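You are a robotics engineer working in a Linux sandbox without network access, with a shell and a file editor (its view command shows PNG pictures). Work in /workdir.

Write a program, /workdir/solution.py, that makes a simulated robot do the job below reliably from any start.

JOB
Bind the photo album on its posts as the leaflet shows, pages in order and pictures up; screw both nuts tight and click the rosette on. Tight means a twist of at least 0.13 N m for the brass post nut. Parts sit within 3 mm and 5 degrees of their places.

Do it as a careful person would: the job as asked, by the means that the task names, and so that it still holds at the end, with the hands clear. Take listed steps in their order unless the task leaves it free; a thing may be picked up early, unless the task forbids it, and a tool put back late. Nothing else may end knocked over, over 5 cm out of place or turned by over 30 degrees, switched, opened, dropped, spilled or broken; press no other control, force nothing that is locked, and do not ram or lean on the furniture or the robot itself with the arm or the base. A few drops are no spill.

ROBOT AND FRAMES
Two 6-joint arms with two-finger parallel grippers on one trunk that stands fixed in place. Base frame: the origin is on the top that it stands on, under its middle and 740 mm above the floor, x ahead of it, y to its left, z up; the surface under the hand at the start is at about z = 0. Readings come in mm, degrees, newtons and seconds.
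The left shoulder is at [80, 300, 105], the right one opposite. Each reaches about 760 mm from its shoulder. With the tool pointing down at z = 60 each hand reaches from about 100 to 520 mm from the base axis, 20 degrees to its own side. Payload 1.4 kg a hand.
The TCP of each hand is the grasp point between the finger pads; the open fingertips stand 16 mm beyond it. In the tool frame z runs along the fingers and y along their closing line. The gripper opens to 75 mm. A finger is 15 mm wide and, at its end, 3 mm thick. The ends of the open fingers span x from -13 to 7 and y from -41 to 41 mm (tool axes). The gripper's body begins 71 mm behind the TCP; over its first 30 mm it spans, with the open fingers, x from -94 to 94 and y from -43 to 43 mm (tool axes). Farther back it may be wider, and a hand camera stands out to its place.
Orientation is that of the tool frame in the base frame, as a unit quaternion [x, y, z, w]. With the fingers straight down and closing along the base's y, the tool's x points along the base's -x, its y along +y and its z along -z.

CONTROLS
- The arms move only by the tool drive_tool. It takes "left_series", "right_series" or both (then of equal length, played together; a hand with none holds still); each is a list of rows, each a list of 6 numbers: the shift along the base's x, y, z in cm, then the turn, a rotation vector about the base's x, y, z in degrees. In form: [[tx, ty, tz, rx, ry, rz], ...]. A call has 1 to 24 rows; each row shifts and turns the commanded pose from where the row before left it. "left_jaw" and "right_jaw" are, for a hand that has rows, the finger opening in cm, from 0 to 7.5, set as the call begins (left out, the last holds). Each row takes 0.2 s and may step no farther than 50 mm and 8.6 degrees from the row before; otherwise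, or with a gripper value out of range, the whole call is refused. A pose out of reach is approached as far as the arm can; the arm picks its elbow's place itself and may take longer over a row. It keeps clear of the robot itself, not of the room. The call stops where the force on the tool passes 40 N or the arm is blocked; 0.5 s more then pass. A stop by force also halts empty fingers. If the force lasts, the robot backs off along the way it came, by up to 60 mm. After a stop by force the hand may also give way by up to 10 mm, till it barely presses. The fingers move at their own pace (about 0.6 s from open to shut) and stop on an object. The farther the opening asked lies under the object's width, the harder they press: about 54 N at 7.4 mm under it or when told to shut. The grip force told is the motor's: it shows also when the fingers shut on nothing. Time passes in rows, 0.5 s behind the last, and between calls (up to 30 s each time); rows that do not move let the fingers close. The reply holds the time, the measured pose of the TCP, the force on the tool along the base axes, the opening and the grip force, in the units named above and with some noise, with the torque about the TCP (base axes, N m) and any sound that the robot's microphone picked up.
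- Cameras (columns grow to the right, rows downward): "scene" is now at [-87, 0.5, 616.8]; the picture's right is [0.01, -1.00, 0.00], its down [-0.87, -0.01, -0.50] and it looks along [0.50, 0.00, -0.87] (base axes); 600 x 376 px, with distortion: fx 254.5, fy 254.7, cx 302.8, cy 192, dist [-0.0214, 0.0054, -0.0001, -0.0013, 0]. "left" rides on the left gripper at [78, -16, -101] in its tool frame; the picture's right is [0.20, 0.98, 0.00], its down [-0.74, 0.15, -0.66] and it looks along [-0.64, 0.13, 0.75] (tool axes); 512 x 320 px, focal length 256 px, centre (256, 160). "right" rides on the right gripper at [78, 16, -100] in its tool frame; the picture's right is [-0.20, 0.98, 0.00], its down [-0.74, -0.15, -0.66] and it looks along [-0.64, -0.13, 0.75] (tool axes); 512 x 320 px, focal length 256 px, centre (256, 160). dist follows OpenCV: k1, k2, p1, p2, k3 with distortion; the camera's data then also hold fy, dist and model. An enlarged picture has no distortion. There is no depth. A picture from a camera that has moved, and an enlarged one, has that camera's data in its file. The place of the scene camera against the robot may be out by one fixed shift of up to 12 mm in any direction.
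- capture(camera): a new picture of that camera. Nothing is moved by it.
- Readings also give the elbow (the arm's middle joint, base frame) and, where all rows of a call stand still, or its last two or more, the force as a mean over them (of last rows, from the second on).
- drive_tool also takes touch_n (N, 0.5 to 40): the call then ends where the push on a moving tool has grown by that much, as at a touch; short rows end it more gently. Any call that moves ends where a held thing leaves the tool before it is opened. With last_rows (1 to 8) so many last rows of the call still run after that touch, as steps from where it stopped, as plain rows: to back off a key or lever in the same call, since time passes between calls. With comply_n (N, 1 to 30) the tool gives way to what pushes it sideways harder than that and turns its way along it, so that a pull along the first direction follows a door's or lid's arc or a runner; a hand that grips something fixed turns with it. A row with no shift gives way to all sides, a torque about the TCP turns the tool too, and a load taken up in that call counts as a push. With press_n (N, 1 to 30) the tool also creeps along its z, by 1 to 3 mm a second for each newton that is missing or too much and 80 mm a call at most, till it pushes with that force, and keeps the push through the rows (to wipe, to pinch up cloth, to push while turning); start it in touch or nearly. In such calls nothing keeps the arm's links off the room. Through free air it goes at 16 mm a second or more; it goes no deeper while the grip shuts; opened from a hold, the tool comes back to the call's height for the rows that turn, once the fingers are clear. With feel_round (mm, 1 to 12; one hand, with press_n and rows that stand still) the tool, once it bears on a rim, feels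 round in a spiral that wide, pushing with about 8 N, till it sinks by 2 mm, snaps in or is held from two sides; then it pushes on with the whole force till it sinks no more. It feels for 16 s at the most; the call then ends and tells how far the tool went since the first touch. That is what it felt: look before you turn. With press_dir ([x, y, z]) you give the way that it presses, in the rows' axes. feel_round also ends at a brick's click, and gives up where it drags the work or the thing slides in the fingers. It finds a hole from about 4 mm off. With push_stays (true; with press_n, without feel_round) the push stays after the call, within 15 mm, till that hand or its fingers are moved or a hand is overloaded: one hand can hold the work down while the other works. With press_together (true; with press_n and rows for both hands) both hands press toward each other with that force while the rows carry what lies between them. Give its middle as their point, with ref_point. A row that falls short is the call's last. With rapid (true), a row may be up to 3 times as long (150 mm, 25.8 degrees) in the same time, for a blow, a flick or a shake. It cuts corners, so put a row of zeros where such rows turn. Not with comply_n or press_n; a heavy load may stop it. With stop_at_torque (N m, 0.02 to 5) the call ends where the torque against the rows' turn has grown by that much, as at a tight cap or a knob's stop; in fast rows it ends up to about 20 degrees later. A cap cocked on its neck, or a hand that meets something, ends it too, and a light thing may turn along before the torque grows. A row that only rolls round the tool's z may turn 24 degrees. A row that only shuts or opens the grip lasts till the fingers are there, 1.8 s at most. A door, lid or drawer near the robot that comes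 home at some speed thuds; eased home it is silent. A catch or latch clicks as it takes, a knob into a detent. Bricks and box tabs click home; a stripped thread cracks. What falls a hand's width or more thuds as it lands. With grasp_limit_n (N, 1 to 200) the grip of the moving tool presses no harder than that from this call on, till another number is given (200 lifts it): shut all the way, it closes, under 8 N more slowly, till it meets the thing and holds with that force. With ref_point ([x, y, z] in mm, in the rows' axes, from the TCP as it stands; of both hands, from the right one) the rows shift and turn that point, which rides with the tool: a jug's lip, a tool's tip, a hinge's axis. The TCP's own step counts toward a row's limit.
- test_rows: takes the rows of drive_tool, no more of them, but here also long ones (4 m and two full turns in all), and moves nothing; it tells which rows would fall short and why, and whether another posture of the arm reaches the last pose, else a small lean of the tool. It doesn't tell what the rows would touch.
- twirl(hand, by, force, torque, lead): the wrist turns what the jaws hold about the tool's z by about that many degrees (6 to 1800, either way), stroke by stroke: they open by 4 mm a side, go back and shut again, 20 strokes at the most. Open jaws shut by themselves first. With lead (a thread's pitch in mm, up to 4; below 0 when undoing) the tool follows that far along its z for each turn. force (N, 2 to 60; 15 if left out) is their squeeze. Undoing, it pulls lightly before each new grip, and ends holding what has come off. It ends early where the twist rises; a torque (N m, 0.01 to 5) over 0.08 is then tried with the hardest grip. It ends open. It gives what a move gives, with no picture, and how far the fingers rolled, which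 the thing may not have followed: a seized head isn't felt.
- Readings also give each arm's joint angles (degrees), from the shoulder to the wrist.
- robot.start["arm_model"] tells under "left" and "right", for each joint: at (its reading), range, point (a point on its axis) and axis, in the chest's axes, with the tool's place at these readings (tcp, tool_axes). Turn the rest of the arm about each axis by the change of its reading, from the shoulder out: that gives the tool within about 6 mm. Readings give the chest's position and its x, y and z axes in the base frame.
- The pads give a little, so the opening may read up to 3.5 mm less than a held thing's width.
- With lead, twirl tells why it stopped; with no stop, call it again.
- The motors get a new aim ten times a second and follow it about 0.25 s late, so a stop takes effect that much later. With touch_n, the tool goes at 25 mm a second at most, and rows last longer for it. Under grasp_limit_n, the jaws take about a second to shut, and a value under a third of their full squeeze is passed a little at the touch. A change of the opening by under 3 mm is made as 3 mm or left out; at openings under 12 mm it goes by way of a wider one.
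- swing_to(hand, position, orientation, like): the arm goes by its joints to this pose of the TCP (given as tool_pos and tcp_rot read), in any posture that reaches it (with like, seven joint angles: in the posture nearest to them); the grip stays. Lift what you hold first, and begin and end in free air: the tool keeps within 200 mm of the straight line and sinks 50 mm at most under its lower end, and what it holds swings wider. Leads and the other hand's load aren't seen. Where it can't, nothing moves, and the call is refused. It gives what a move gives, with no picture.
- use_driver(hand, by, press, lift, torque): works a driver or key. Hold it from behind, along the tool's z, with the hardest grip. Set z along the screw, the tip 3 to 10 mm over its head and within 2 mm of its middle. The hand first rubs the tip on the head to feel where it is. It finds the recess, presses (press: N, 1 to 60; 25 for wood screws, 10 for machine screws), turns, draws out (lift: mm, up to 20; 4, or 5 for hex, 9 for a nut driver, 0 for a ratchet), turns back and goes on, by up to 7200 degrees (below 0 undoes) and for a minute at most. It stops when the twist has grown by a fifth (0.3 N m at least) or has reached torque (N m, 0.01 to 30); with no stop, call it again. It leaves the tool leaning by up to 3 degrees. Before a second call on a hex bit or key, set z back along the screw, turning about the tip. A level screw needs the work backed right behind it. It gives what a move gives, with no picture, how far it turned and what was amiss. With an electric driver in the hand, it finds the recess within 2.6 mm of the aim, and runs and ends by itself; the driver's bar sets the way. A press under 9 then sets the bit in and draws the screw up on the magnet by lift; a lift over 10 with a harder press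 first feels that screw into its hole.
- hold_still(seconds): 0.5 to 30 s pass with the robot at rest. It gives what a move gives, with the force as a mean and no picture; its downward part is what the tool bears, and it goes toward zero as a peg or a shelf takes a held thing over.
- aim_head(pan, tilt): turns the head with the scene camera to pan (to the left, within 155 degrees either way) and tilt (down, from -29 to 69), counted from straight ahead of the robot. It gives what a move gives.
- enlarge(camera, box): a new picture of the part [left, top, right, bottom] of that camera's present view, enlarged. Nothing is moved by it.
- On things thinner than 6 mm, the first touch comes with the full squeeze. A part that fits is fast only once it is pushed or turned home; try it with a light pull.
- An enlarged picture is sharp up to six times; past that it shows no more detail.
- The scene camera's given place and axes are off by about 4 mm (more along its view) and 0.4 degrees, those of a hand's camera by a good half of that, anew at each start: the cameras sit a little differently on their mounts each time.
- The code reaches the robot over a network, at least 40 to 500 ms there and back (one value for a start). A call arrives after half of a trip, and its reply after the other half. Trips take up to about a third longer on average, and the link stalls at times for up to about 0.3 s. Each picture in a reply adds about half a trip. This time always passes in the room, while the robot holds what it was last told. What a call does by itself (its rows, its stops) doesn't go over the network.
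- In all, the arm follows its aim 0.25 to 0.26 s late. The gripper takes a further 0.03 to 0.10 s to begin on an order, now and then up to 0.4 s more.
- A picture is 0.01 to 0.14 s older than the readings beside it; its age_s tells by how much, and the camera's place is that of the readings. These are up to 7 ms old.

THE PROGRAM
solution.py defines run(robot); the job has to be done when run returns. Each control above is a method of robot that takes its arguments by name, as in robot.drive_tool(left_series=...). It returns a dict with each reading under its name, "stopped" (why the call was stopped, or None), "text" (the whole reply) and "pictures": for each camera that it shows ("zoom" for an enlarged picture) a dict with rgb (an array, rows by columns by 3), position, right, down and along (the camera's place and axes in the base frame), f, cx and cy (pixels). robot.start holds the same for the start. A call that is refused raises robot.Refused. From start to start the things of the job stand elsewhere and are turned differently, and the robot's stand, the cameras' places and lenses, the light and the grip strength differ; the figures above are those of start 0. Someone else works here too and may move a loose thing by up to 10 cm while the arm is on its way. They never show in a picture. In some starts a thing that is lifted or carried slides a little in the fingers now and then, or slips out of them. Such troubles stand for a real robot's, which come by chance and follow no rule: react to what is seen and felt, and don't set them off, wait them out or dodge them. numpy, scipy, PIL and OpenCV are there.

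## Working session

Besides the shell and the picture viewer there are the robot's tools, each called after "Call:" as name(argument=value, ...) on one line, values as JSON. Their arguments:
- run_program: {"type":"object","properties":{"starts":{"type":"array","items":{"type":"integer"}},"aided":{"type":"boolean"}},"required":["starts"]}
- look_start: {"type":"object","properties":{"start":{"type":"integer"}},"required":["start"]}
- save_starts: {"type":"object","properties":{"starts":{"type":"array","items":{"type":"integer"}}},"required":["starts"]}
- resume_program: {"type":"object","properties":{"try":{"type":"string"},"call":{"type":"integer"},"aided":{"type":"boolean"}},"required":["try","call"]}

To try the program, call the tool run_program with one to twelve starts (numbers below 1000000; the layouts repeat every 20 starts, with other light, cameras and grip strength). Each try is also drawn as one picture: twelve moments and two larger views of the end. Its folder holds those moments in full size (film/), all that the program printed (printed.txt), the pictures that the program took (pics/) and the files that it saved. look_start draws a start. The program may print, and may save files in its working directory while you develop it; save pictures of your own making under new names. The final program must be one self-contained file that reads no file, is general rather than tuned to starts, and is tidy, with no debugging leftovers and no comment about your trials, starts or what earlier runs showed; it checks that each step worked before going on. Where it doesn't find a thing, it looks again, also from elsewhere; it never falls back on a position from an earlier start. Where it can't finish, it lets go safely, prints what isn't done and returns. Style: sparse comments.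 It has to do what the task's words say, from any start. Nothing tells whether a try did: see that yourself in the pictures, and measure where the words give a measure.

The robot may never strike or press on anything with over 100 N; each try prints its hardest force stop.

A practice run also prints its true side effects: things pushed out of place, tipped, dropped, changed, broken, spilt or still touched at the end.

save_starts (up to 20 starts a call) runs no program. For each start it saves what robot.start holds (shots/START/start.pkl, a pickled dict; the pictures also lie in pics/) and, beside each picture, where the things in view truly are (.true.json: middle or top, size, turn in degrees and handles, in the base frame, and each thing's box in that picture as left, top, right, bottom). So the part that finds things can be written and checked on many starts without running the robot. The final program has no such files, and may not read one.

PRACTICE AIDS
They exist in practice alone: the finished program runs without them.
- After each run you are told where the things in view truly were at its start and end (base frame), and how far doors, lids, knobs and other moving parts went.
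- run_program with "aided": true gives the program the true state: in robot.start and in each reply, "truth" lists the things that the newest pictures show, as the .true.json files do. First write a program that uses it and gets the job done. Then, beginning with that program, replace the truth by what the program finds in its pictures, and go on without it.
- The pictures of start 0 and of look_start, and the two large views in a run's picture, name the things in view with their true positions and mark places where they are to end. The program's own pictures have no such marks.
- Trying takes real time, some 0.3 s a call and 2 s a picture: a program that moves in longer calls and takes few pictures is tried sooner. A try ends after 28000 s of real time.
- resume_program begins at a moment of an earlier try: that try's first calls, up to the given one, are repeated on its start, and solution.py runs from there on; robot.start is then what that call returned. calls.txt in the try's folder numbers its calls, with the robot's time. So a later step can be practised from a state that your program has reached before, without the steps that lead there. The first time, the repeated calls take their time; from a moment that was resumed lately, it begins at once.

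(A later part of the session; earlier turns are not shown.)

Call:
run_program(starts=[180,181,184,186,189,191,192,194,195,197,198,199])

```text
start 180: the program ran to its end; ended at 1460 s after 1197 calls; force stops 0; side effects: none; picture: runs/060_start180/film.png
truly, at the start (base frame, mm): blue album page middle [341.0, 282.0, 23.0], turned -90.0 degrees; brown spacer strip middle [255.0, -108.0, 21.0], turned -90.0 degrees; yellow album page middle [515.0, -108.0, 23.0], turned -90.0 degrees; brown spacer strip middle [305.0, -108.0, 21.0], turned -90.0 degrees; pink album page middle [515.0, 282.0, 23.0], turned -90.0 degrees; brown spacer strip middle [355.0, -108.0, 21.0], turned -90.0 degrees; green album page middle [254.0, 282.0, 23.0], turned -90.0 degrees; brown spacer strip middle [455.0, 87.0, 21.0], turned -90.0 degrees; orange album page middle [428.0, -108.0, 23.0], turned -90.0 degrees; brown spacer strip middle [505.0, 87.0, 21.0], turned -90.0 degrees; teal front cover middle [428.0, 282.0, 24.0], turned -90.0 degrees; brass post nut middle [187.0, 244.0, 10.0], turned -90.0 degrees; brass post nut middle [143.0, 143.0, 7.0], turned 139.0 degrees; red rosette stud middle [239.0, 66.0, 15.0], turned -153.0 degrees; letter e block middle [418.0, -282.0, 21.0], turned -93.0 degrees; heart block middle [344.0, -282.0, 21.0], turned -89.0 degrees
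truly, at the end (base frame, mm): blue album page middle [350.0, 87.0, 17.0], turned -91.0 degrees; yellow album page middle [350.0, 88.0, 24.0], turned -90.0 degrees; pink album page middle [350.0, 89.0, 31.0], turned -90.0 degrees; green album page middle [350.0, 89.0, 38.0], turned -90.0 degrees; brown spacer strip middle [370.0, 89.0, 40.0], turned -90.0 degrees; orange album page middle [350.0, 89.0, 45.0], turned -90.0 degrees; brown spacer strip middle [370.0, 89.0, 47.0], turned -90.0 degrees; teal front cover middle [351.0, 89.0, 54.0], turned -90.0 degrees; brass post nut middle [371.0, 138.0, 61.0], turned -56.0 degrees; brass post nut middle [370.0, 38.0, 61.0], turned 24.0 degrees; red rosette stud middle [343.0, 88.0, 60.0], turned 44.0 degrees; letter o block middle [270.0, -357.0, 21.0], turned -96.0 degrees; red ribbon spool middle [254.0, 439.0, 32.0], turned 0.0 degrees; letter t block middle [344.0, -357.0, 21.0], turned -87.0 degrees; letter k block middle [270.0, -282.0, 21.0], turned -85.0 degrees; pink ribbon spool middle [254.0, 495.0, 32.0], turned 0.0 degrees
Trouble with the blue part: the blue part slipped out of the fingers.
Trouble with the second nut: the nut part slipped out of the fingers.
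Trouble with the second nut: the nut does not go on.
The album is bound.

start 181: the program ran to its end; ended at 1250 s after 1051 calls; force stops 0; side effects: none; picture: runs/060_start181/film.png
truly, at the start (base frame, mm): blue album page middle [341.0, 282.0, 23.0], turned -90.0 degrees; brown spacer strip middle [255.0, -108.0, 21.0], turned -90.0 degrees; yellow album page middle [515.0, -108.0, 23.0], turned -90.0 degrees; brown spacer strip middle [305.0, -108.0, 21.0], turned -90.0 degrees; pink album page middle [515.0, 282.0, 23.0], turned -90.0 degrees; brown spacer strip middle [355.0, -108.0, 21.0], turned -90.0 degrees; green album page middle [254.0, 282.0, 23.0], turned -90.0 degrees; brown spacer strip middle [455.0, 87.0, 21.0], turned -90.0 degrees; orange album page middle [428.0, -108.0, 23.0], turned -90.0 degrees; brown spacer strip middle [505.0, 87.0, 21.0], turned -90.0 degrees; teal front cover middle [428.0, 282.0, 24.0], turned -90.0 degrees; brass post nut middle [417.0, 146.0, 16.0], turned 123.0 degrees; brass post nut middle [406.0, 42.0, 16.0], turned -19.0 degrees; red rosette stud middle [162.0, -58.0, 6.0], turned -163.0 degrees; letter e block middle [418.0, -282.0, 21.0], turned -93.0 degrees; heart block middle [344.0, -282.0, 21.0], turned -89.0 degrees
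truly, at the end (base frame, mm): blue album page middle [350.0, 87.0, 17.0], turned -90.0 degrees; yellow album page middle [351.0, 87.0, 24.0], turned -90.0 degrees; pink album page middle [351.0, 88.0, 31.0], turned -91.0 degrees; green album page middle [350.0, 88.0, 38.0], turned -90.0 degrees; brown spacer strip middle [370.0, 89.0, 40.0], turned -90.0 degrees; orange album page middle [351.0, 89.0, 45.0], turned -90.0 degrees; brown spacer strip middle [371.0, 89.0, 47.0], turned -90.0 degrees; teal front cover middle [351.0, 88.0, 54.0], turned -90.0 degrees; brass post nut middle [371.0, 138.0, 61.0], turned -124.0 degrees; brass post nut middle [371.0, 38.0, 61.0], turned -157.0 degrees; red rosette stud middle [343.0, 88.0, 60.0], turned 73.0 degrees; letter o block middle [270.0, -357.0, 21.0], turned -96.0 degrees; red ribbon spool middle [254.0, 439.0, 32.0], turned 0.0 degrees; letter t block middle [344.0, -357.0, 21.0], turned -87.0 degrees; letter k block middle [270.0, -282.0, 21.0], turned -85.0 degrees; pink ribbon spool middle [254.0, 495.0, 32.0], turned 0.0 degrees
The album is bound.

start 184: the program ran to its end; ended at 1442 s after 1072 calls; force stops 0; side effects: none; picture: runs/060_start184/film.png
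truly, at the start (base frame, mm): blue album page middle [341.0, 282.0, 23.0], turned -90.0 degrees; brown spacer strip middle [255.0, -108.0, 21.0], turned -90.0 degrees; yellow album page middle [515.0, -108.0, 23.0], turned -90.0 degrees; brown spacer strip middle [305.0, -108.0, 21.0], turned -90.0 degrees; pink album page middle [515.0, 282.0, 23.0], turned -90.0 degrees; brown spacer strip middle [355.0, -108.0, 21.0], turned -90.0 degrees; green album page middle [254.0, 282.0, 23.0], turned -90.0 degrees; brown spacer strip middle [455.0, 87.0, 21.0], turned -90.0 degrees; orange album page middle [428.0, -108.0, 23.0], turned -90.0 degrees; brown spacer strip middle [505.0, 87.0, 21.0], turned -90.0 degrees; teal front cover middle [428.0, 282.0, 24.0], turned -90.0 degrees; brass post nut middle [139.0, -68.0, 7.0], turned -41.0 degrees; brass post nut middle [202.0, -13.0, 16.0], turned 118.0 degrees; red rosette stud middle [195.0, 83.0, 13.0], turned 104.0 degrees; letter e block middle [418.0, -282.0, 21.0], turned -93.0 degrees; heart block middle [344.0, -282.0, 21.0], turned -89.0 degrees
truly, at the end (base frame, mm): blue album page middle [351.0, 87.0, 17.0], turned -90.0 degrees; yellow album page middle [351.0, 88.0, 24.0], turned -90.0 degrees; pink album page middle [350.0, 87.0, 31.0], turned -91.0 degrees; green album page middle [350.0, 88.0, 38.0], turned -90.0 degrees; brown spacer strip middle [371.0, 88.0, 40.0], turned -90.0 degrees; orange album page middle [350.0, 89.0, 45.0], turned -90.0 degrees; brown spacer strip middle [371.0, 88.0, 47.0], turned -90.0 degrees; teal front cover middle [351.0, 88.0, 54.0], turned -90.0 degrees; brass post nut middle [370.0, 38.0, 61.0], turned 137.0 degrees; brass post nut middle [371.0, 138.0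, 61.0], turned -79.0 degrees; red rosette stud middle [343.0, 88.0, 60.0], turned 1.0 degrees; red ribbon spool middle [254.0, 439.0, 32.0], turned 0.0 degrees; letter o block middle [270.0, -357.0, 21.0], turned -96.0 degrees; letter t block middle [344.0, -357.0, 21.0], turned -87.0 degrees; letter k block middle [270.0, -282.0, 21.0], turned -85.0 degrees; pink ribbon spool middle [254.0, 495.0, 32.0], turned 0.0 degrees
Trouble with the orange part: a pose is out of reach.
While clearing the right hand: a pose is out of reach.
The album is bound.

start 186: the program ran to its end; ended at 1032 s after 870 calls; force stops 0; side effects: none; picture: runs/060_start186/film.png
truly, at the start (base frame, mm): blue album page middle [341.0, 382.0, 23.0], turned -90.0 degrees; brown spacer strip middle [255.0, -8.0, 21.0], turned -90.0 degrees; yellow album page middle [515.0, -8.0, 23.0], turned -90.0 degrees; brown spacer strip middle [305.0, -8.0, 21.0], turned -90.0 degrees; pink album page middle [515.0, 382.0, 23.0], turned -90.0 degrees; brown spacer strip middle [355.0, -8.0, 21.0], turned -90.0 degrees; green album page middle [254.0, 382.0, 23.0], turned -90.0 degrees; brown spacer strip middle [455.0, 187.0, 21.0], turned -90.0 degrees; orange album page middle [428.0, -8.0, 23.0], turned -90.0 degrees; brown spacer strip middle [505.0, 187.0, 21.0], turned -90.0 degrees; teal front cover middle [428.0, 382.0, 24.0], turned -90.0 degrees; brass post nut middle [91.0, 82.0, 7.0], turned 12.0 degrees; brass post nut middle [239.0, 256.0, 16.0], turned 104.0 degrees; red rosette stud middle [175.0, 58.0, 6.0], turned 102.0 degrees; letter w block middle [418.0, -257.0, 21.0], turned -91.0 degrees; letter t block middle [344.0, -257.0, 21.0], turned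 -87.0 degrees
truly, at the end (base frame, mm): blue album page middle [350.0, 188.0, 17.0], turned -90.0 degrees; yellow album page middle [350.0, 188.0, 24.0], turned -91.0 degrees; pink album page middle [349.0, 188.0, 31.0], turned -91.0 degrees; green album page middle [350.0, 188.0, 38.0], turned -91.0 degrees; brown spacer strip middle [369.0, 188.0, 40.0], turned -90.0 degrees; orange album page middle [350.0, 188.0, 45.0], turned -90.0 degrees; brown spacer strip middle [370.0, 188.0, 47.0], turned -90.0 degrees; teal front cover middle [350.0, 189.0, 54.0], turned -90.0 degrees; brass post nut middle [370.0, 138.0, 61.0], turned -82.0 degrees; brass post nut middle [371.0, 238.0, 61.0], turned -41.0 degrees; red rosette stud middle [342.0, 189.0, 60.0], turned 161.0 degrees; iron chase middle [350.0, -417.0, 17.0], turned -90.0 degrees; letter o block middle [270.0, -257.0, 21.0], turned -96.0 degrees; letter t block middle [344.0, -257.0, 21.0], turned -87.0 degrees; green project board middle [380.0, -417.0, 9.0], turned -90.0 degrees; red ribbon spool middle [254.0, 539.0, 32.0], turned 0.0 degrees
The album is bound.

start 189: the program ran to its end; ended at 1045 s after 874 calls; force stops 0; side effects: none; picture: runs/060_start189/film.png
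truly, at the start (base frame, mm): blue album page middle [291.0, 332.0, 23.0], turned -90.0 degrees; brown spacer strip middle [205.0, -58.0, 21.0], turned -90.0 degrees; yellow album page middle [465.0, -58.0, 23.0], turned -90.0 degrees; brown spacer strip middle [255.0, -58.0, 21.0], turned -90.0 degrees; pink album page middle [465.0, 332.0, 23.0], turned -90.0 degrees; brown spacer strip middle [305.0, -58.0, 21.0], turned -90.0 degrees; green album page middle [204.0, 332.0, 23.0], turned -90.0 degrees; brown spacer strip middle [405.0, 137.0, 21.0], turned -90.0 degrees; orange album page middle [378.0, -58.0, 23.0], turned -90.0 degrees; brown spacer strip middle [455.0, 137.0, 21.0], turned -90.0 degrees; teal front cover middle [378.0, 332.0, 24.0], turned -90.0 degrees; brass post nut middle [162.0, 134.0, 16.0], turned 23.0 degrees; brass post nut middle [231.0, 200.0, 16.0], turned -19.0 degrees; red rosette stud middle [365.0, 198.0, 15.0], turned 31.0 degrees; letter w block middle [368.0, -307.0, 21.0], turned -91.0 degrees; letter n block middle [442.0, -307.0, 21.0], turned -95.0 degrees
truly, at the end (base frame, mm): blue album page middle [300.0, 138.0, 17.0], turned -91.0 degrees; yellow album page middle [301.0, 138.0, 24.0], turned -91.0 degrees; pink album page middle [300.0, 138.0, 31.0], turned -91.0 degrees; green album page middle [300.0, 138.0, 38.0], turned -91.0 degrees; brown spacer strip middle [321.0, 138.0, 40.0], turned -91.0 degrees; orange album page middle [300.0, 139.0, 45.0], turned -91.0 degrees; brown spacer strip middle [321.0, 138.0, 47.0], turned -91.0 degrees; teal front cover middle [301.0, 138.0, 54.0], turned -91.0 degrees; brass post nut middle [320.0, 88.0, 61.0], turned -132.0 degrees; brass post nut middle [321.0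, 188.0, 61.0], turned -72.0 degrees; red rosette stud middle [293.0, 138.0, 60.0], turned -77.0 degrees; letter t block middle [294.0, -307.0, 21.0], turned -87.0 degrees; letter o block middle [220.0, -307.0, 21.0], turned -96.0 degrees; iron chase middle [300.0, -467.0, 17.0], turned -90.0 degrees; letter w block middle [368.0, -307.0, 21.0], turned -91.0 degrees; red ribbon spool middle [204.0, 489.0, 32.0], turned 0.0 degrees
The album is bound.

start 191: the program ran to its end; ended at 1073 s after 905 calls; force stops 0; side effects: none; picture: runs/060_start191/film.png
truly, at the start (base frame, mm): blue album page middle [341.0, 282.0, 23.0], turned -90.0 degrees; brown spacer strip middle [255.0, -108.0, 21.0], turned -90.0 degrees; yellow album page middle [515.0, -108.0, 23.0], turned -90.0 degrees; brown spacer strip middle [305.0, -108.0, 21.0], turned -90.0 degrees; pink album page middle [515.0, 282.0, 23.0], turned -90.0 degrees; brown spacer strip middle [355.0, -108.0, 21.0], turned -90.0 degrees; green album page middle [254.0, 282.0, 23.0], turned -90.0 degrees; brown spacer strip middle [455.0, 87.0, 21.0], turned -90.0 degrees; orange album page middle [428.0, -108.0, 23.0], turned -90.0 degrees; brown spacer strip middle [505.0, 87.0, 21.0], turned -90.0 degrees; teal front cover middle [428.0, 282.0, 24.0], turned -90.0 degrees; brass post nut middle [187.0, -126.0, 10.0], turned 91.0 degrees; brass post nut middle [277.0, 97.0, 16.0], turned -40.0 degrees; red rosette stud middle [410.0, 146.0, 15.0], turned -8.0 degrees; letter e block middle [418.0, -282.0, 21.0], turned -93.0 degrees; heart block middle [344.0, -282.0, 21.0], turned -89.0 degrees
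truly, at the end (base frame, mm): blue album page middle [350.0, 88.0, 17.0], turned -90.0 degrees; yellow album page middle [351.0, 88.0, 24.0], turned -91.0 degrees; pink album page middle [351.0, 88.0, 31.0], turned -90.0 degrees; green album page middle [351.0, 88.0, 38.0], turned -90.0 degrees; brown spacer strip middle [370.0, 88.0, 40.0], turned -90.0 degrees; orange album page middle [350.0, 89.0, 45.0], turned -90.0 degrees; brown spacer strip middle [370.0, 88.0, 47.0], turned -90.0 degrees; teal front cover middle [351.0, 88.0, 54.0], turned -90.0 degrees; brass post nut middle [371.0, 138.0, 61.0], turned -129.0 degrees; brass post nut middle [370.0, 38.0, 61.0], turned -43.0 degrees; red rosette stud middle [343.0, 88.0, 60.0], turned -138.0 degrees; letter o block middle [270.0, -357.0, 21.0], turned -96.0 degrees; red ribbon spool middle [254.0, 439.0, 32.0], turned 0.0 degrees; letter t block middle [344.0, -357.0, 21.0], turned -87.0 degrees; letter k block middle [270.0, -282.0, 21.0], turned -85.0 degrees; pink ribbon spool middle [254.0, 495.0, 32.0], turned 0.0 degrees
The album is bound.

start 192: the program ran to its end; ended at 1259 s after 981 calls; force stops 0; side effects: none; picture: runs/060_start192/film.png
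truly, at the start (base frame, mm): blue album page middle [341.0, 282.0, 23.0], turned -90.0 degrees; brown spacer strip middle [255.0, -108.0, 21.0], turned -90.0 degrees; yellow album page middle [515.0, -108.0, 23.0], turned -90.0 degrees; brown spacer strip middle [305.0, -108.0, 21.0], turned -90.0 degrees; pink album page middle [515.0, 282.0, 23.0], turned -90.0 degrees; brown spacer strip middle [355.0, -108.0, 21.0], turned -90.0 degrees; green album page middle [254.0, 282.0, 23.0], turned -90.0 degrees; brown spacer strip middle [455.0, 87.0, 21.0], turned -90.0 degrees; orange album page middle [428.0, -108.0, 23.0], turned -90.0 degrees; brown spacer strip middle [505.0, 87.0, 21.0], turned -90.0 degrees; teal front cover middle [428.0, 282.0, 24.0], turned -90.0 degrees; brass post nut middle [206.0, -13.0, 16.0], turned 26.0 degrees; brass post nut middle [204.0, -148.0, 16.0], turned -167.0 degrees; red rosette stud middle [192.0, 183.0, 12.0], turned -130.0 degrees; letter e block middle [418.0, -282.0, 21.0], turned -93.0 degrees; heart block middle [344.0, -282.0, 21.0], turned -89.0 degrees
truly, at the end (base frame, mm): blue album page middle [351.0, 88.0, 17.0], turned -90.0 degrees; yellow album page middle [351.0, 88.0, 24.0], turned -90.0 degrees; pink album page middle [351.0, 88.0, 31.0], turned -90.0 degrees; green album page middle [351.0, 88.0, 38.0], turned -90.0 degrees; brown spacer strip middle [370.0, 88.0, 40.0], turned -90.0 degrees; orange album page middle [350.0, 88.0, 45.0], turned -90.0 degrees; brown spacer strip middle [371.0, 88.0, 47.0], turned -90.0 degrees; teal front cover middle [350.0, 88.0, 54.0], turned -90.0 degrees; brass post nut middle [370.0, 38.0, 61.0], turned -167.0 degrees; brass post nut middle [371.0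, 138.0, 61.0], turned 172.0 degrees; red rosette stud middle [342.0, 88.0, 60.0], turned -47.0 degrees; letter o block middle [270.0, -357.0, 21.0], turned -96.0 degrees; red ribbon spool middle [254.0, 439.0, 32.0], turned 0.0 degrees; letter t block middle [344.0, -357.0, 21.0], turned -87.0 degrees; letter k block middle [270.0, -282.0, 21.0], turned -85.0 degrees; pink ribbon spool middle [254.0, 495.0, 32.0], turned 0.0 degrees
Trouble with the first nut: the nut part slipped out of the fingers.
The album is bound.

start 194: the program ran to its end; ended at 1523 s after 1005 calls; force stops 0; side effects: none; picture: runs/060_start194/film.png
truly, at the start (base frame, mm): blue album page middle [341.0, 332.0, 23.0], turned -90.0 degrees; brown spacer strip middle [255.0, -58.0, 21.0], turned -90.0 degrees; yellow album page middle [515.0, -58.0, 23.0], turned -90.0 degrees; brown spacer strip middle [305.0, -58.0, 21.0], turned -90.0 degrees; pink album page middle [515.0, 332.0, 23.0], turned -90.0 degrees; brown spacer strip middle [355.0, -58.0, 21.0], turned -90.0 degrees; green album page middle [254.0, 332.0, 23.0], turned -90.0 degrees; brown spacer strip middle [455.0, 137.0, 21.0], turned -90.0 degrees; orange album page middle [428.0, -58.0, 23.0], turned -90.0 degrees; brown spacer strip middle [505.0, 137.0, 21.0], turned -90.0 degrees; teal front cover middle [428.0, 332.0, 24.0], turned -90.0 degrees; brass post nut middle [168.0, 292.0, 7.0], turned 41.0 degrees; brass post nut middle [250.0, 234.0, 16.0], turned -1.0 degrees; red rosette stud middle [115.0, 108.0, 6.0], turned 70.0 degrees; letter w block middle [418.0, -307.0, 21.0], turned -91.0 degrees; letter t block middle [344.0, -307.0, 21.0], turned -87.0 degrees
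truly, at the end (base frame, mm): blue album page middle [350.0, 137.0, 17.0], turned -91.0 degrees; brown spacer strip middle [370.0, 137.0, 19.0], turned -91.0 degrees; yellow album page middle [350.0, 138.0, 24.0], turned -90.0 degrees; brown spacer strip middle [371.0, 138.0, 26.0], turned -90.0 degrees; pink album page middle [350.0, 138.0, 31.0], turned -90.0 degrees; brown spacer strip middle [370.0, 137.0, 33.0], turned -90.0 degrees; green album page middle [350.0, 138.0, 38.0], turned -90.0 degrees; brown spacer strip middle [370.0, 138.0, 40.0], turned -90.0 degrees; orange album page middle [350.0, 138.0, 45.0], turned -90.0 degrees; brown spacer strip middle [370.0, 138.0, 47.0], turned -90.0 degrees; teal front cover middle [350.0, 138.0, 54.0], turned -90.0 degrees; brass post nut middle [371.0, 188.0, 61.0], turned -34.0 degrees; brass post nut middle [370.0, 88.0, 61.0], turned -152.0 degrees; red rosette stud middle [342.0, 138.0, 60.0], turned 107.0 degrees; letter o block middle [270.0, -307.0, 21.0], turned -96.0 degrees; letter t block middle [344.0, -307.0, 21.0], turned -87.0 degrees
The album is bound.

start 195: the program ran to its end; ended at 1165 s after 978 calls; force stops 0; side effects: none; picture: runs/060_start195/film.png
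truly, at the start (base frame, mm): blue album page middle [341.0, 282.0, 23.0], turned -90.0 degrees; brown spacer strip middle [255.0, -108.0, 21.0], turned -90.0 degrees; yellow album page middle [515.0, -108.0, 23.0], turned -90.0 degrees; brown spacer strip middle [305.0, -108.0, 21.0], turned -90.0 degrees; pink album page middle [515.0, 282.0, 23.0], turned -90.0 degrees; brown spacer strip middle [355.0, -108.0, 21.0], turned -90.0 degrees; green album page middle [254.0, 282.0, 23.0], turned -90.0 degrees; brown spacer strip middle [455.0, 87.0, 21.0], turned -90.0 degrees; orange album page middle [428.0, -108.0, 23.0], turned -90.0 degrees; brown spacer strip middle [505.0, 87.0, 21.0], turned -90.0 degrees; teal front cover middle [428.0, 282.0, 24.0], turned -90.0 degrees; brass post nut middle [286.0, 99.0, 16.0], turned -144.0 degrees; brass post nut middle [175.0, 113.0, 7.0], turned 140.0 degrees; red rosette stud middle [85.0, -94.0, 6.0], turned 11.0 degrees; letter e block middle [418.0, -282.0, 21.0], turned -93.0 degrees; heart block middle [344.0, -282.0, 21.0], turned -89.0 degrees
truly, at the end (base frame, mm): blue album page middle [350.0, 87.0, 17.0], turned -90.0 degrees; yellow album page middle [351.0, 87.0, 24.0], turned -90.0 degrees; pink album page middle [350.0, 87.0, 31.0], turned -90.0 degrees; green album page middle [350.0, 88.0, 38.0], turned -90.0 degrees; brown spacer strip middle [370.0, 88.0, 40.0], turned -90.0 degrees; orange album page middle [350.0, 89.0, 45.0], turned -90.0 degrees; brown spacer strip middle [370.0, 88.0, 47.0], turned -90.0 degrees; teal front cover middle [350.0, 88.0, 54.0], turned -90.0 degrees; brass post nut middle [371.0, 138.0, 61.0], turned -159.0 degrees; brass post nut middle [370.0, 38.0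, 61.0], turned -12.0 degrees; red rosette stud middle [342.0, 88.0, 60.0], turned -100.0 degrees; letter o block middle [270.0, -357.0, 21.0], turned -96.0 degrees; red ribbon spool middle [254.0, 439.0, 32.0], turned 0.0 degrees; letter t block middle [344.0, -357.0, 21.0], turned -87.0 degrees; letter k block middle [270.0, -282.0, 21.0], turned -85.0 degrees; pink ribbon spool middle [254.0, 495.0, 32.0], turned 0.0 degrees
Trouble with the pink part: the pink part is askew in the fingers.
Trouble with the pink part: the pink part slipped out of the fingers.
The album is bound.

start 197: the program ran to its end; ended at 1338 s after 1018 calls; force stops 0; side effects: none; picture: runs/060_start197/film.png
truly, at the start (base frame, mm): blue album page middle [341.0, 282.0, 23.0], turned -90.0 degrees; brown spacer strip middle [255.0, -108.0, 21.0], turned -90.0 degrees; yellow album page middle [515.0, -108.0, 23.0], turned -90.0 degrees; brown spacer strip middle [305.0, -108.0, 21.0], turned -90.0 degrees; pink album page middle [515.0, 282.0, 23.0], turned -90.0 degrees; brown spacer strip middle [355.0, -108.0, 21.0], turned -90.0 degrees; green album page middle [254.0, 282.0, 23.0], turned -90.0 degrees; brown spacer strip middle [455.0, 87.0, 21.0], turned -90.0 degrees; orange album page middle [428.0, -108.0, 23.0], turned -90.0 degrees; brown spacer strip middle [505.0, 87.0, 21.0], turned -90.0 degrees; teal front cover middle [428.0, 282.0, 24.0], turned -90.0 degrees; brass post nut middle [187.0, -99.0, 10.0], turned -88.0 degrees; brass post nut middle [406.0, 128.0, 16.0], turned 126.0 degrees; red rosette stud middle [144.0, 162.0, 6.0], turned 116.0 degrees; letter e block middle [418.0, -282.0, 21.0], turned -93.0 degrees; heart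 block middle [344.0, -282.0, 21.0], turned -89.0 degrees
truly, at the end (base frame, mm): blue album page middle [350.0, 88.0, 17.0], turned -91.0 degrees; yellow album page middle [350.0, 88.0, 24.0], turned -90.0 degrees; pink album page middle [351.0, 87.0, 31.0], turned -90.0 degrees; green album page middle [350.0, 87.0, 38.0], turned -90.0 degrees; brown spacer strip middle [370.0, 88.0, 40.0], turned -90.0 degrees; orange album page middle [351.0, 87.0, 45.0], turned -90.0 degrees; brown spacer strip middle [370.0, 88.0, 47.0], turned -90.0 degrees; teal front cover middle [351.0, 88.0, 54.0], turned -90.0 degrees; brass post nut middle [370.0, 38.0, 61.0], turned 23.0 degrees; brass post nut middle [371.0, 138.0, 61.0], turned -59.0 degrees; red rosette stud middle [343.0, 88.0, 60.0], turned 105.0 degrees; letter o block middle [270.0, -357.0, 21.0], turned -96.0 degrees; red ribbon spool middle [254.0, 439.0, 32.0], turned 0.0 degrees; letter t block middle [344.0, -357.0, 21.0], turned -87.0 degrees; letter k block middle [270.0, -282.0, 21.0], turned -85.0 degrees; pink ribbon spool middle [254.0, 495.0, 32.0], turned 0.0 degrees
The album is bound.

start 198: the program ran to its end; ended at 1229 s after 1114 calls; force stops 0; side effects: none; picture: runs/060_start198/film.png
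truly, at the start (base frame, mm): blue album page middle [341.0, 382.0, 23.0], turned -90.0 degrees; brown spacer strip middle [255.0, -8.0, 21.0], turned -90.0 degrees; yellow album page middle [515.0, -8.0, 23.0], turned -90.0 degrees; brown spacer strip middle [305.0, -8.0, 21.0], turned -90.0 degrees; pink album page middle [515.0, 382.0, 23.0], turned -90.0 degrees; brown spacer strip middle [355.0, -8.0, 21.0], turned -90.0 degrees; green album page middle [254.0, 382.0, 23.0], turned -90.0 degrees; brown spacer strip middle [455.0, 187.0, 21.0], turned -90.0 degrees; orange album page middle [428.0, -8.0, 23.0], turned -90.0 degrees; brown spacer strip middle [505.0, 187.0, 21.0], turned -90.0 degrees; teal front cover middle [428.0, 382.0, 24.0], turned -90.0 degrees; brass post nut middle [150.0, 266.0, 7.0], turned -58.0 degrees; brass post nut middle [156.0, -12.0, 7.0], turned 51.0 degrees; letter w block middle [418.0, -257.0, 21.0], turned -91.0 degrees; letter t block middle [344.0, -257.0, 21.0], turned -87.0 degrees; letter n block middle [492.0, -257.0, 21.0], turned -95.0 degrees
truly, at the end (base frame, mm): blue album page middle [350.0, 188.0, 17.0], turned -90.0 degrees; yellow album page middle [351.0, 188.0, 24.0], turned -90.0 degrees; pink album page middle [351.0, 188.0, 31.0], turned -90.0 degrees; green album page middle [351.0, 188.0, 38.0], turned -90.0 degrees; brown spacer strip middle [371.0, 188.0, 40.0], turned -90.0 degrees; orange album page middle [351.0, 188.0, 45.0], turned -90.0 degrees; brown spacer strip middle [371.0, 188.0, 47.0], turned -90.0 degrees; teal front cover middle [351.0, 188.0, 54.0], turned -90.0 degrees; brass post nut middle [370.0, 238.0, 61.0], turned 126.0 degrees; brass post nut middle [370.0, 138.0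, 61.0], turned 74.0 degrees; red rosette stud middle [343.0, 188.0, 60.0], turned -165.0 degrees; iron chase middle [350.0, -417.0, 17.0], turned -90.0 degrees; letter o block middle [270.0, -257.0, 21.0], turned -96.0 degrees; green project board middle [380.0, -417.0, 9.0], turned -90.0 degrees; letter t block middle [344.0, -257.0, 21.0], turned -87.0 degrees; red ribbon spool middle [254.0, 539.0, 32.0], turned 0.0 degrees
The album is bound.

start 199: the program ran to its end; ended at 1073 s after 897 calls; force stops 0; side effects: none; picture: runs/060_start199/film.png
truly, at the start (base frame, mm): blue album page middle [291.0, 332.0, 23.0], turned -90.0 degrees; brown spacer strip middle [205.0, -58.0, 21.0], turned -90.0 degrees; yellow album page middle [465.0, -58.0, 23.0], turned -90.0 degrees; brown spacer strip middle [255.0, -58.0, 21.0], turned -90.0 degrees; pink album page middle [465.0, 332.0, 23.0], turned -90.0 degrees; brown spacer strip middle [305.0, -58.0, 21.0], turned -90.0 degrees; green album page middle [204.0, 332.0, 23.0], turned -90.0 degrees; brown spacer strip middle [405.0, 137.0, 21.0], turned -90.0 degrees; orange album page middle [378.0, -58.0, 23.0], turned -90.0 degrees; brown spacer strip middle [455.0, 137.0, 21.0], turned -90.0 degrees; teal front cover middle [378.0, 332.0, 24.0], turned -90.0 degrees; brass post nut middle [244.0, 171.0, 16.0], turned -116.0 degrees; brass post nut middle [490.0, 120.0, 16.0], turned 123.0 degrees; red rosette stud middle [158.0, -92.0, 15.0], turned -63.0 degrees; letter w block middle [368.0, -307.0, 21.0], turned -91.0 degrees; letter n block middle [442.0, -307.0, 21.0], turned -95.0 degrees
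truly, at the end (base frame, mm): blue album page middle [300.0, 138.0, 17.0], turned -90.0 degrees; yellow album page middle [300.0, 137.0, 24.0], turned -90.0 degrees; pink album page middle [299.0, 138.0, 31.0], turned -90.0 degrees; green album page middle [299.0, 138.0, 38.0], turned -90.0 degrees; brown spacer strip middle [320.0, 138.0, 40.0], turned -90.0 degrees; orange album page middle [299.0, 138.0, 45.0], turned -90.0 degrees; brown spacer strip middle [320.0, 138.0, 47.0], turned -90.0 degrees; teal front cover middle [300.0, 138.0, 54.0], turned -90.0 degrees; brass post nut middle [320.0, 88.0, 61.0], turned -114.0 degrees; brass post nut middle [320.0, 188.0, 61.0], turned 91.0 degrees; red rosette stud middle [292.0, 138.0, 60.0], turned 12.0 degrees; letter t block middle [294.0, -307.0, 21.0], turned -87.0 degrees; letter o block middle [220.0, -307.0, 21.0], turned -96.0 degrees; iron chase middle [300.0, -467.0, 17.0], turned -90.0 degrees; letter w block middle [368.0, -307.0, 21.0], turned -91.0 degrees; red ribbon spool middle [204.0, 489.0, 32.0], turned 0.0 degrees
The album is bound.
```

View /workdir/runs/060_start184/film.png

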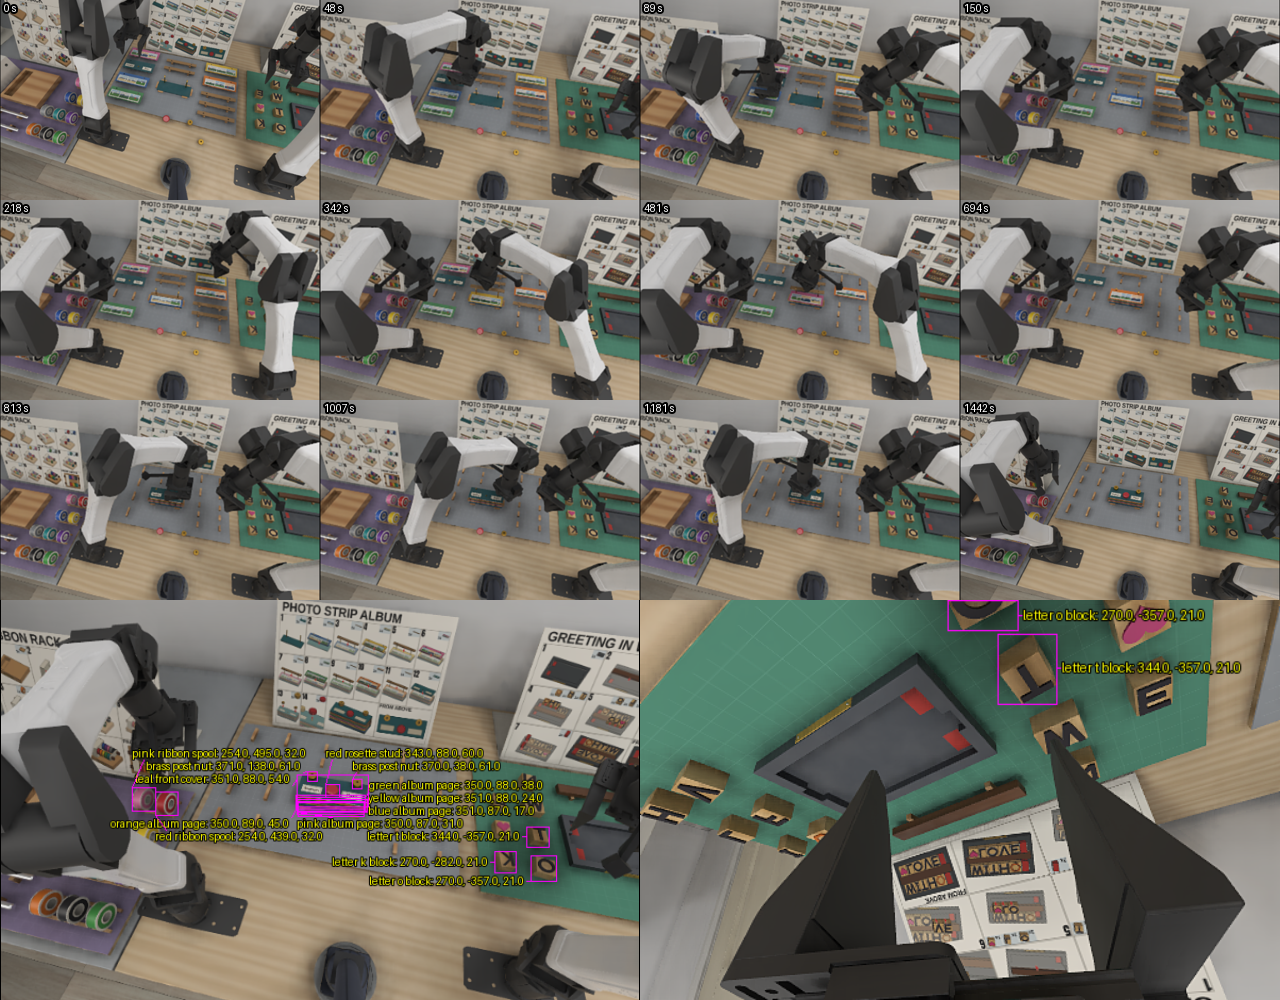

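```bash
cd /workdir; ls runs/060_start184; cat runs/060_start184/printed.txt; head -5 runs/060_start184/calls.txt | cut -c1-250; cat src/3_arm.py
```

```text
calls.txt
film
film.png
pics
printed.txt
solution.py
Trouble with the orange part: a pose is out of reach.
While clearing the right hand: a pose is out of reach.
The album is bound.
1 1.7 s drive_tool
2 4.7 s drive_tool
3 6.5 s drive_tool
4 9.5 s drive_tool
5 10.8 s aim_head


JOINTS = [0, 1, 3, 4, 5, 6]
HAND_SEAT = np.array([4.2, 0, -1.2])
APEX = np.array([[2.0, -39.3, 17.0], [2.0, 39.3, 17.0]])
CAMERA = np.vstack([block((55, 100), (-42, 42), (-85, -135)), block((-10,), (-20, 20), (-110, -150))])
FLANKS = (block((-96, -60), (-43, 43), (-51, -101)),
          np.vstack([block((55,), (-42, 42), (-85, -135)), block((98,), (-42, 42), (-106, -135))]))
TIP = block((-7, 3.5), (0,), (16.5,))
TUCKED = np.radians([0, -15, 112, 66, 90, 0])
HOVER, CRAMPED = 98.0, 145.0


def hover(T):
    return shift(z=HOVER - T[2, 3]) @ T


def fingertips(gap):
    return np.vstack([TIP + (0, y, 0) for y in (-gap / 2, gap / 2)])


def gripper(gap):
    """Convex pieces of a hand, in its tool frame."""
    pieces = []
    for side in (-1, 1):
        h = gap / 2
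        knee = np.vstack([block((-30, 5), (h,), (-10,)), block((-28, 3), (h + 9,), (-10,))])
        tip = block((-7, 4), (h, h + 3), (17,))
        root = np.vstack([block((-60, 8), (h,), (-62,)), block((-60,), (h,), (-37,)),
                          block((-60, 3), (h + 29,), (-62, -48))])
        pieces += [np.vstack([knee, tip]) * [1, side, 1], np.vstack([knee, root]) * [1, side, 1]]
    return pieces + [block((-80, 12), (-50, 50), (-56, -95)), block((-80, -9), (-36, 36), (-95, -190))]


@lru_cache
def skin(gap):
    """Points all over a hand with its camera."""
    t = np.linspace(0, 1, 9)[:, None, None, None]
    points = [(piece[:, None] * t + piece * (1 - t)).reshape(-1, 3) for piece in gripper(gap) + list(FLANKS)]
    return np.unique(np.vstack(points).round(1), axis=0)


class Arm:
    """One arm, with a model of how its true pose differs from its readings, learnt from its camera.

    The error terms are: joint offsets (6), sag under gravity (6), the place of the arm's foot (6),
    the camera's seat on the hand (6) and the hand's seat on the wrist (3).
    """

    def __init__(self, robot, side):
        self.robot, self.side, self.sign = robot, side, 1 if side == 'left' else -1
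        model, chest = robot.start['arm_model'][side], np.array(robot.start['chest position'])
        self.zero, self.limits = np.radians(model['at'])[JOINTS], np.radians(model['range'])[JOINTS]
        self.pivots, self.axes = np.array(model['point'])[JOINTS] + chest, unit(np.array(model['axis'])[JOINTS])
        self.home = pose(model['tcp'] + chest, Rotation.from_matrix(np.array(model['tool_axes']).T).as_matrix())
        self.errors = np.r_[np.zeros(18), -HAND_SEAT, np.zeros(3), HAND_SEAT]
        self.doubt = np.diag(np.r_[np.radians([2.5] * 6 + [0, 0.1, 0.1, 0.4, 0.8, 0]), [6, 6, 3], np.radians([0.3] * 3),
                                   [2.8, 2.2, 2.8], np.radians([0.25] * 3), [1.5] * 3] ** 2)
        self.take(robot.start)
        picture = robot.start['pictures'][side]
        self.mount = inv(self.reading) @ picture_pose(picture)
        self.lens = picture['f'], np.array([picture['cx'], picture['cy']]), np.array(picture['rgb'].shape[1::-1])
        self.cast, self.fix, self.origin, self.views = np.zeros(2), np.eye(4), np.zeros(3), 0
        self.load = self.source = None

    def take(self, reply):
        side = self.side
        self.reading = pose(reply[side + '_tool_pos'], Rotation.from_quat(reply[side + '_tcp_rot']).as_matrix())
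        self.q = np.radians(reply[side + '_joint angles'])[JOINTS]
        self.gap, self.force = reply[side + '_finger_gap'], np.array(reply[side + '_force'])
        self.twist = reply[side + '_torque'][2]  #dbg
        return reply

    def chain(self, q):
        T, pivots, axes = np.eye(4), np.zeros((6, 3)), np.zeros((6, 3))
        for i in range(6):
            pivots[i], axes[i] = carry(T, self.pivots[i]), T[:3, :3] @ self.axes[i]
            R = turn(self.axes[i] * (q[i] - self.zero[i]))
            T = T @ pose(self.pivots[i] - R @ self.pivots[i], R)
        return T @ self.home, pivots, axes

    def warp(self, q, errors=None):
        """What has to be put before a read pose to give the true one."""
        errors = self.errors if errors is None else errors
        T, pivots, axes = self.chain(q)
        centres = np.vstack([(pivots[1:4] + pivots[2:5]) / 2, pivots[5], (2 * pivots[5] + T[:3, 3]) / 3])
        weights = np.array([0.015, 0.010, 0.0045, 0.004, 0.009])
        torque = np.array([(np.cross(UP, centres - pivots[i]) @ axes[i] * weights)[max(i - 1, 0):].sum()
                           for i in range(6)])
        bent = self.chain(q + errors[:6] + errors[6:12] * (torque - [0, 8.5, 5.8, 0, 0, 0]))[0]
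        foot = shift(*self.pivots[0])
        return nudge(foot, errors[12:18]) @ inv(foot) @ bent @ shift(*errors[24:27]) @ inv(T)

    def seat(self, errors=None):
        return nudge(self.mount, (self.errors if errors is None else errors)[18:24])

    @property
    def T(self):
        return self.fix @ self.warp(self.q) @ self.reading

    def learn(self, residual, noise):
        """Kalman update of the error terms from a function that gives what a measurement misses by."""
        r = residual(self.errors)
        J = np.array([(r - residual(self.errors + 1e-4 * e)) / 1e-4 for e in np.eye(len(self.errors))]).T
        gain = self.doubt @ J.T @ np.linalg.inv(J @ self.doubt @ J.T + noise)
        self.errors = self.errors + gain @ r
        self.doubt = self.doubt - gain @ J @ self.doubt
        self.origin = (self.warp(self.zero) @ self.home - self.home)[:3, 3]

    def learn_camera(self, T, cov):
        DBG.log('cam', self.side, 'miss', between(self.warp(self.q) @ self.reading, T @ inv(self.seat())) * [1, 1, 1, 57.3, 57.3, 57.3], 'sd', np.sqrt(np.diag(cov))[:3])  #dbg
        self.learn(lambda e: between(self.warp(self.q, e) @ self.reading @ self.seat(e), T), cov + spread(0.8, 0.2))
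        self.fix = T @ inv(self.warp(self.q) @ self.reading @ self.seat())
        self.views += 1

    def learn_fingers(self, views):
        """Finds the open fingertips, which stay put while the background changes, and so the camera's seat."""
        f, centre, _ = self.lens
        light = cv2.resize(np.mean([v.rgb.mean(2) for v in views], 0), None, fx=4, fy=4, interpolation=cv2.INTER_CUBIC)

        def expected(errors):
            q = carry(inv(self.seat(errors)), APEX)
            return q[:, :2] / q[:, 2:] * f + centre

        tips = []
        for u, v in (expected(self.errors) * 4).astype(int):
            patch = light[v - 64:v + 80, u - 64:u + 64]
            dark, bright = np.percentile(patch[-30:], 8), np.median(patch[:30])
            count, labels = cv2.connectedComponents((patch < 0.55 * dark + 0.45 * bright).astype(np.uint8))
            rows, columns = np.nonzero(labels == 1 + np.bincount(labels[-1], minlength=count + 1)[1:].argmax())
            if bright < 1.3 * dark or len(rows) < 500 or rows.min() < 4:
                return False
            tips.append([(u - 63.5 + columns[rows < rows.min() + 10].mean()) / 4, (v - 64 + rows.min()) / 4])
        miss = np.array(tips) - expected(self.errors)
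        DBG.log('fingers', self.side, miss.ravel())  #dbg
        if (np.abs(miss[0] - miss[1]) > (12, 4)).any():
            return False
        self.learn(lambda e: (tips - expected(e)).ravel(), np.eye(4) * 0.5 ** 2)
        return True

    def joints(self, T, q):
        """The joint angles near q that give a pose by the arm's plain geometry, or None."""
        for _ in range(30):
            at, pivots, axes = self.chain(q)
            miss = between(at, T) * [1, 1, 1, 200, 200, 200]
            if np.abs(miss).max() < 0.01:
                return q
            J = np.vstack([np.cross(axes, at[:3, 3] - pivots).T, 200 * axes.T])
            d = np.linalg.solve(J.T @ J + 20 * np.eye(6), J.T @ miss)
            q = np.clip(q + d * min(1, 0.5 / np.abs(d).max()), self.limits[:, 0] - 0.3, self.limits[:, 1] + 0.3)
        return None

    def solve(self, T, seed=None):
        """Joint readings that put the tool truly at T, or None."""
        q = np.radians([self.bearing(T[:3, 3]) * self.axes[0, 2], 15, 100, 60, 90, 0]) if seed is None else seed
        for _ in range(2):
            q = None if q is None else self.joints(inv(self.warp(q)) @ T, q)
        return q

    def bearing(self, point):
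        x, y, _ = point - self.pivots[0]
        return np.degrees(np.arctan2(y, x))

    def span(self, point):
        return np.linalg.norm((point - self.pivots[0])[:2])

    def room(self, q):
        """Degrees left to a stretched elbow or a joint limit: of the readings, or the hard one just beyond it."""
        def margin(q, beyond):
            if q is None:
                return -90.0
            return np.degrees(min(np.r_[q - self.limits[:, 0], self.limits[:, 1] - q].min() + beyond, (q[2] - 0.3) / 2))

        room = margin(q, 0)
        if room < 0:
            return room
        return min(room, margin(self.joints(shift(*-self.origin) @ self.warp(q) @ self.chain(q)[0], q), 0.035))

    def within_reach(self, T):
        """The pose, drawn in toward the arm's foot as far as that is needed."""
        inward = unit((self.pivots[0] - T[:3, 3]) * [1, 1, 0])
        for mm in range(0, 100, 8):
            if self.room(self.solve(shift(*inward * mm) @ T)) > 2.5:
                return shift(*inward * mm) @ T
        return T

    def above(self, T):
        """A pose to hover at over another: within reach, and clear of the arm's own foot."""
        away = unit((T[:3, 3] - self.pivots[0]) * [1, 1, 0])
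        return self.within_reach(shift(*away * max(0, CRAMPED - self.span(T[:3, 3]))) @ hover(T))

    def rows(self, poses):
        steps = [between(a, b) for a, b in zip([self.reading] + poses[:-1], poses)]
        return [[float(v) for v in np.r_[d[:3] / 10, np.degrees(d[3:])]] for d in steps]

    def drive(self, rows, jaw=None, **options):
        if jaw is not None:
            options[self.side + '_jaw'] = float(np.clip(jaw, 0, 75)) / 10
            self.load = None
        for i in range(0, len(rows), 24):
            reply = self.take(self.robot.drive_tool(**{self.side + '_series': rows[i:i + 24]}, **options))
            DBG.reply(self, reply)  #dbg
            if self.load and self.gap < 6:
                lost, self.load = self.load, None
                raise Trouble(f'the {lost.kind} part slipped out of the fingers')
            if reply['stopped'] or 'out of reach' in reply['text']:
                break
        return reply

    def reach(self, readings, jaw=None, **options):
        """Drives through read poses. If something holds the hand up, the command is taken back to where it got."""
        reply = self.drive(self.rows(readings), jaw, **options)
        mm, degrees = apart(self.reading, readings[-1])
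        if mm > 7 or degrees > 2.5: DBG.log('short', self.side, mm, degrees, self.force)  #dbg
        if (mm > 16 or degrees > 5) and not reply['stopped'] and 'out of reach' not in reply['text']:
            self.slide(between(readings[-1], self.reading))
            raise Trouble(f'the {self.side} hand is held up')
        return reply

    def rest(self):
        return self.take(self.robot.hold_still(seconds=0.5))

    def jaw(self, opening, **options):
        return self.drive([[0.0] * 6] * 2, opening, **options)

    def grip(self, thing, *widths):
        """Eases the tips off what they press on, shuts them and tells by the opening whether they have the part."""
        for _ in range(4):
            if self.force[2] > 9:
                self.slide(np.r_[0, 0, 1.5, 0, 0, 0])
        self.jaw(0, grasp_limit_n=40)
        DBG.log('gripped', thing.kind, self.gap, self.force)  #dbg
        if min(widths) - 4 < self.gap + 1 < max(widths) + 4:
            self.load, self.source = thing, self.T
        return self.load is thing

    def release(self):
        self.jaw(self.gap + 16)

    def rise(self):
        if self.T[2, 3] < HOVER - 5:
            self.move(self.above(self.T))

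    def set_down(self, T):
        """Lowers what the fingers hold to a tool pose, or till it touches, and leaves it there."""
        self.move(shift(z=14) @ T, pace=20)
        self.move(shift(z=6) @ T, pace=4)
        self.slide(np.r_[0, 0, T[2, 3] - 1.5 - self.T[2, 3], 0, 0, 0], pace=2, touch_n=10)
        DBG.log('set down', between(T, self.T) * DEG, self.force)  #dbg
        self.release()
        self.rest()
        self.rise()

    def put_back(self):
        self.travel(self.above(self.source))
        self.set_down(shift(z=1) @ self.source)

    def follow(self, way, jaw=None, **options):
        """Moves the command through a series of shifts and turns (base axes), each counted from where it stands."""
        back = self.warp(self.q)[:3, :3].T
        steps = np.diff(np.vstack([way, way[-1], way[-1]]), axis=0, prepend=0)
        return self.drive(np.c_[steps[:, :3] @ back.T / 10, np.degrees(steps[:, 3:] @ back.T)].tolist(), jaw, **options)

    def slide(self, d, pace=15.0, jaw=None, **options):
        n = int(max(1, np.ceil(np.linalg.norm(d[:3]) / pace), np.ceil(np.degrees(np.linalg.norm(d[3:])) / 6)))
        return self.follow(np.outer(np.arange(1, n + 1) / n, d), jaw, **options)

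    def sway(self, d, width, phase):
        """Like `slide`, but the last millimetres down are slow and the hand swings through its line to all sides."""
        t = np.arange(1, 23) / 22
        quick, angle = np.minimum(1, 5 * t), 1.5 * np.pi * t + phase
        swing = width * np.sin(11 * np.pi * t)
        detour = np.c_[swing * np.cos(angle), swing * np.sin(angle), 6.5 * (quick - t), np.zeros((22, 3))]
        return self.follow(np.outer(quick, d) + detour)

    def move(self, T, pace=15.0, jaw=None, within=None, **options):
        """Takes the tool straight to a true pose; with `within`, corrects till it rests that near."""
        for _ in range(1 if within is None else 4):
            goal = inv(self.fix) @ T
            q = self.solve(goal, self.q)
            if q is None:
                raise Trouble('a pose is out of reach')
            d = between(self.reading, inv(self.warp(q)) @ goal)
            n = int(max(1, np.ceil(np.linalg.norm(d[:3]) / pace), np.ceil(np.degrees(np.linalg.norm(d[3:])) / 6)))
            reply = self.reach([nudge(self.reading, d * min(1, (i + 1) / n)) for i in range(n + 1)], jaw, **options)
            mm, degrees = apart(self.T, T)
            if reply['stopped'] or within is None or (mm < within and degrees < within) or self.force[2] > 12:
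                break
        return reply

    def trace(self, poses, jaw=None, catch_up=True, **options):
        """Takes the tool through true poses; without `catch_up` only by their steps, as suits a hand that is held."""
        q, readings = self.q, []
        for T in poses:
            q = self.solve(inv(self.fix) @ T, q)
            if q is None:
                raise Trouble('a pose is out of reach')
            readings.append(inv(self.warp(q)) @ inv(self.fix) @ T)
        rows = np.array(self.rows(readings))
        return self.drive((rows[1:] + catch_up * rows[0] / len(rows[1:])).tolist(), jaw, **options)

    def path(self, q):
        qs = [self.q + (q - self.q) * t for t in np.linspace(0, 1, 200)]
        poses = [self.chain(k)[0] for k in qs]
        cost = np.cumsum([0] + [max(mm / 38, degrees / 7) for mm, degrees in map(apart, poses[:-1], poses[1:])])
        n = int(np.ceil(cost[-1])) + 1
        marks = np.r_[0.5, np.ones(n - 2), 0.5].cumsum() / (n - 1) if n > 2 else np.arange(1, n + 1) / n
        low = min(poses[0][2, 3], poses[-1][2, 3])
        shares = np.interp(marks * cost[-1], cost, np.linspace(0, 1, 200))
        poses = [self.chain(self.q + (q - self.q) * t)[0] for t in shares]
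        return [shift(z=max(0, low - T[2, 3])) @ T for T in poses]

    def allows(self, poses):
        """Asks the robot whether the tool gets to the first pose and on through the others without meeting it."""
        qs = [self.solve(T) for T in poses]
        if any(q is None for q in qs):
            return False
        way = self.path(qs[0])
        way = way[::-1][::len(way) // 12 + 1][::-1] + [self.chain(q)[0] for q in qs[1:]]
        try:
            return 'fall short' not in self.robot.test_rows(**{self.side + '_series': self.rows(way)})['text']
        except self.robot.Refused:
            return False

    def sweep(self, q, jaw=None):
        """Takes the joints evenly to these readings."""
        self.fix = np.eye(4)
        for _ in range(3):
            reply = self.reach(self.path(q), jaw)
            if reply['stopped']:
                raise Trouble(f'the {self.side} arm was stopped on its way: {reply["stopped"]}')
            if apart(self.reading, self.chain(q)[0])[0] < 15 and np.abs(self.q - q).max() < 0.1:
                return
        raise Trouble(f'the {self.side} arm does not get where it should')

    def travel(self, T, jaw=None):
        q = self.solve(T)
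        if self.room(q) < 0:
            raise Trouble('a pose is out of reach')
        if (self.outward() > 40 and self.outward(q) < 30) or (self.load and not self.allows([T])):
            self.park(20)
        self.sweep(q, jaw)

    def outward(self, q=None):
        return np.degrees((self.q if q is None else q)[0]) * self.axes[0, 2] * self.sign

    def park(self, degrees=20):
        """Folds the arm over its foot, turned outward."""
        q = TUCKED.copy()
        q[0] = np.radians(degrees) * self.axes[0, 2] * self.sign
        if np.abs(self.q - q).max() < 0.05:
            return
        if np.abs(self.q - q)[1:3].max() > 0.3 and degrees > self.outward() + 25:
            self.sweep(np.r_[self.q[0] + (q[0] - self.q[0]) * 0.2, q[1:]])
        self.sweep(q)

    def look(self, points=None, most=4.0):
        """A view from this hand's camera, enlarged on the points if there are any."""
        if points is None:
            picture = self.robot.capture(camera=self.side)['pictures'][self.side]
        else:
            box = frame(self.T @ self.seat(), *self.lens, points, most)
            picture = self.robot.enlarge(camera=self.side, box=box)['pictures']['zoom']
        self.reading = picture_pose(picture) @ inv(self.mount)
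        view = View(picture, Thing('camera', self.T @ self.seat()), self.cast)
        self.mask(view, 2 if points is None else 4)
        return view

    def mask(self, view, margin=4):
        T = self.T
        foreign = np.linalg.norm(view.camera.p - carry(T, self.mount[:3, 3])) > 40
        for piece in gripper(self.gap) + [CAMERA] * int(foreign):
            view.hide(carry(T, piece), margin)

    def aimed(self, point, azimuth, elevation, distance):
        """The tool pose whose camera looks at a point from that side."""
        seat = self.seat()
        x, _, z = seat[:3, 2]
        tilt = np.degrees(np.arcsin(min(1, np.sin(np.radians(elevation)) / np.hypot(x, z))) - np.arctan2(z, -x))
        axis = (pointing(0, tilt) @ seat)[:3, 2]
        T = pointing(azimuth + 180 - np.degrees(np.arctan2(axis[1], axis[0])), tilt)
        return shift(*(point - carry(T @ seat, (0, 0, distance)))) @ T
```

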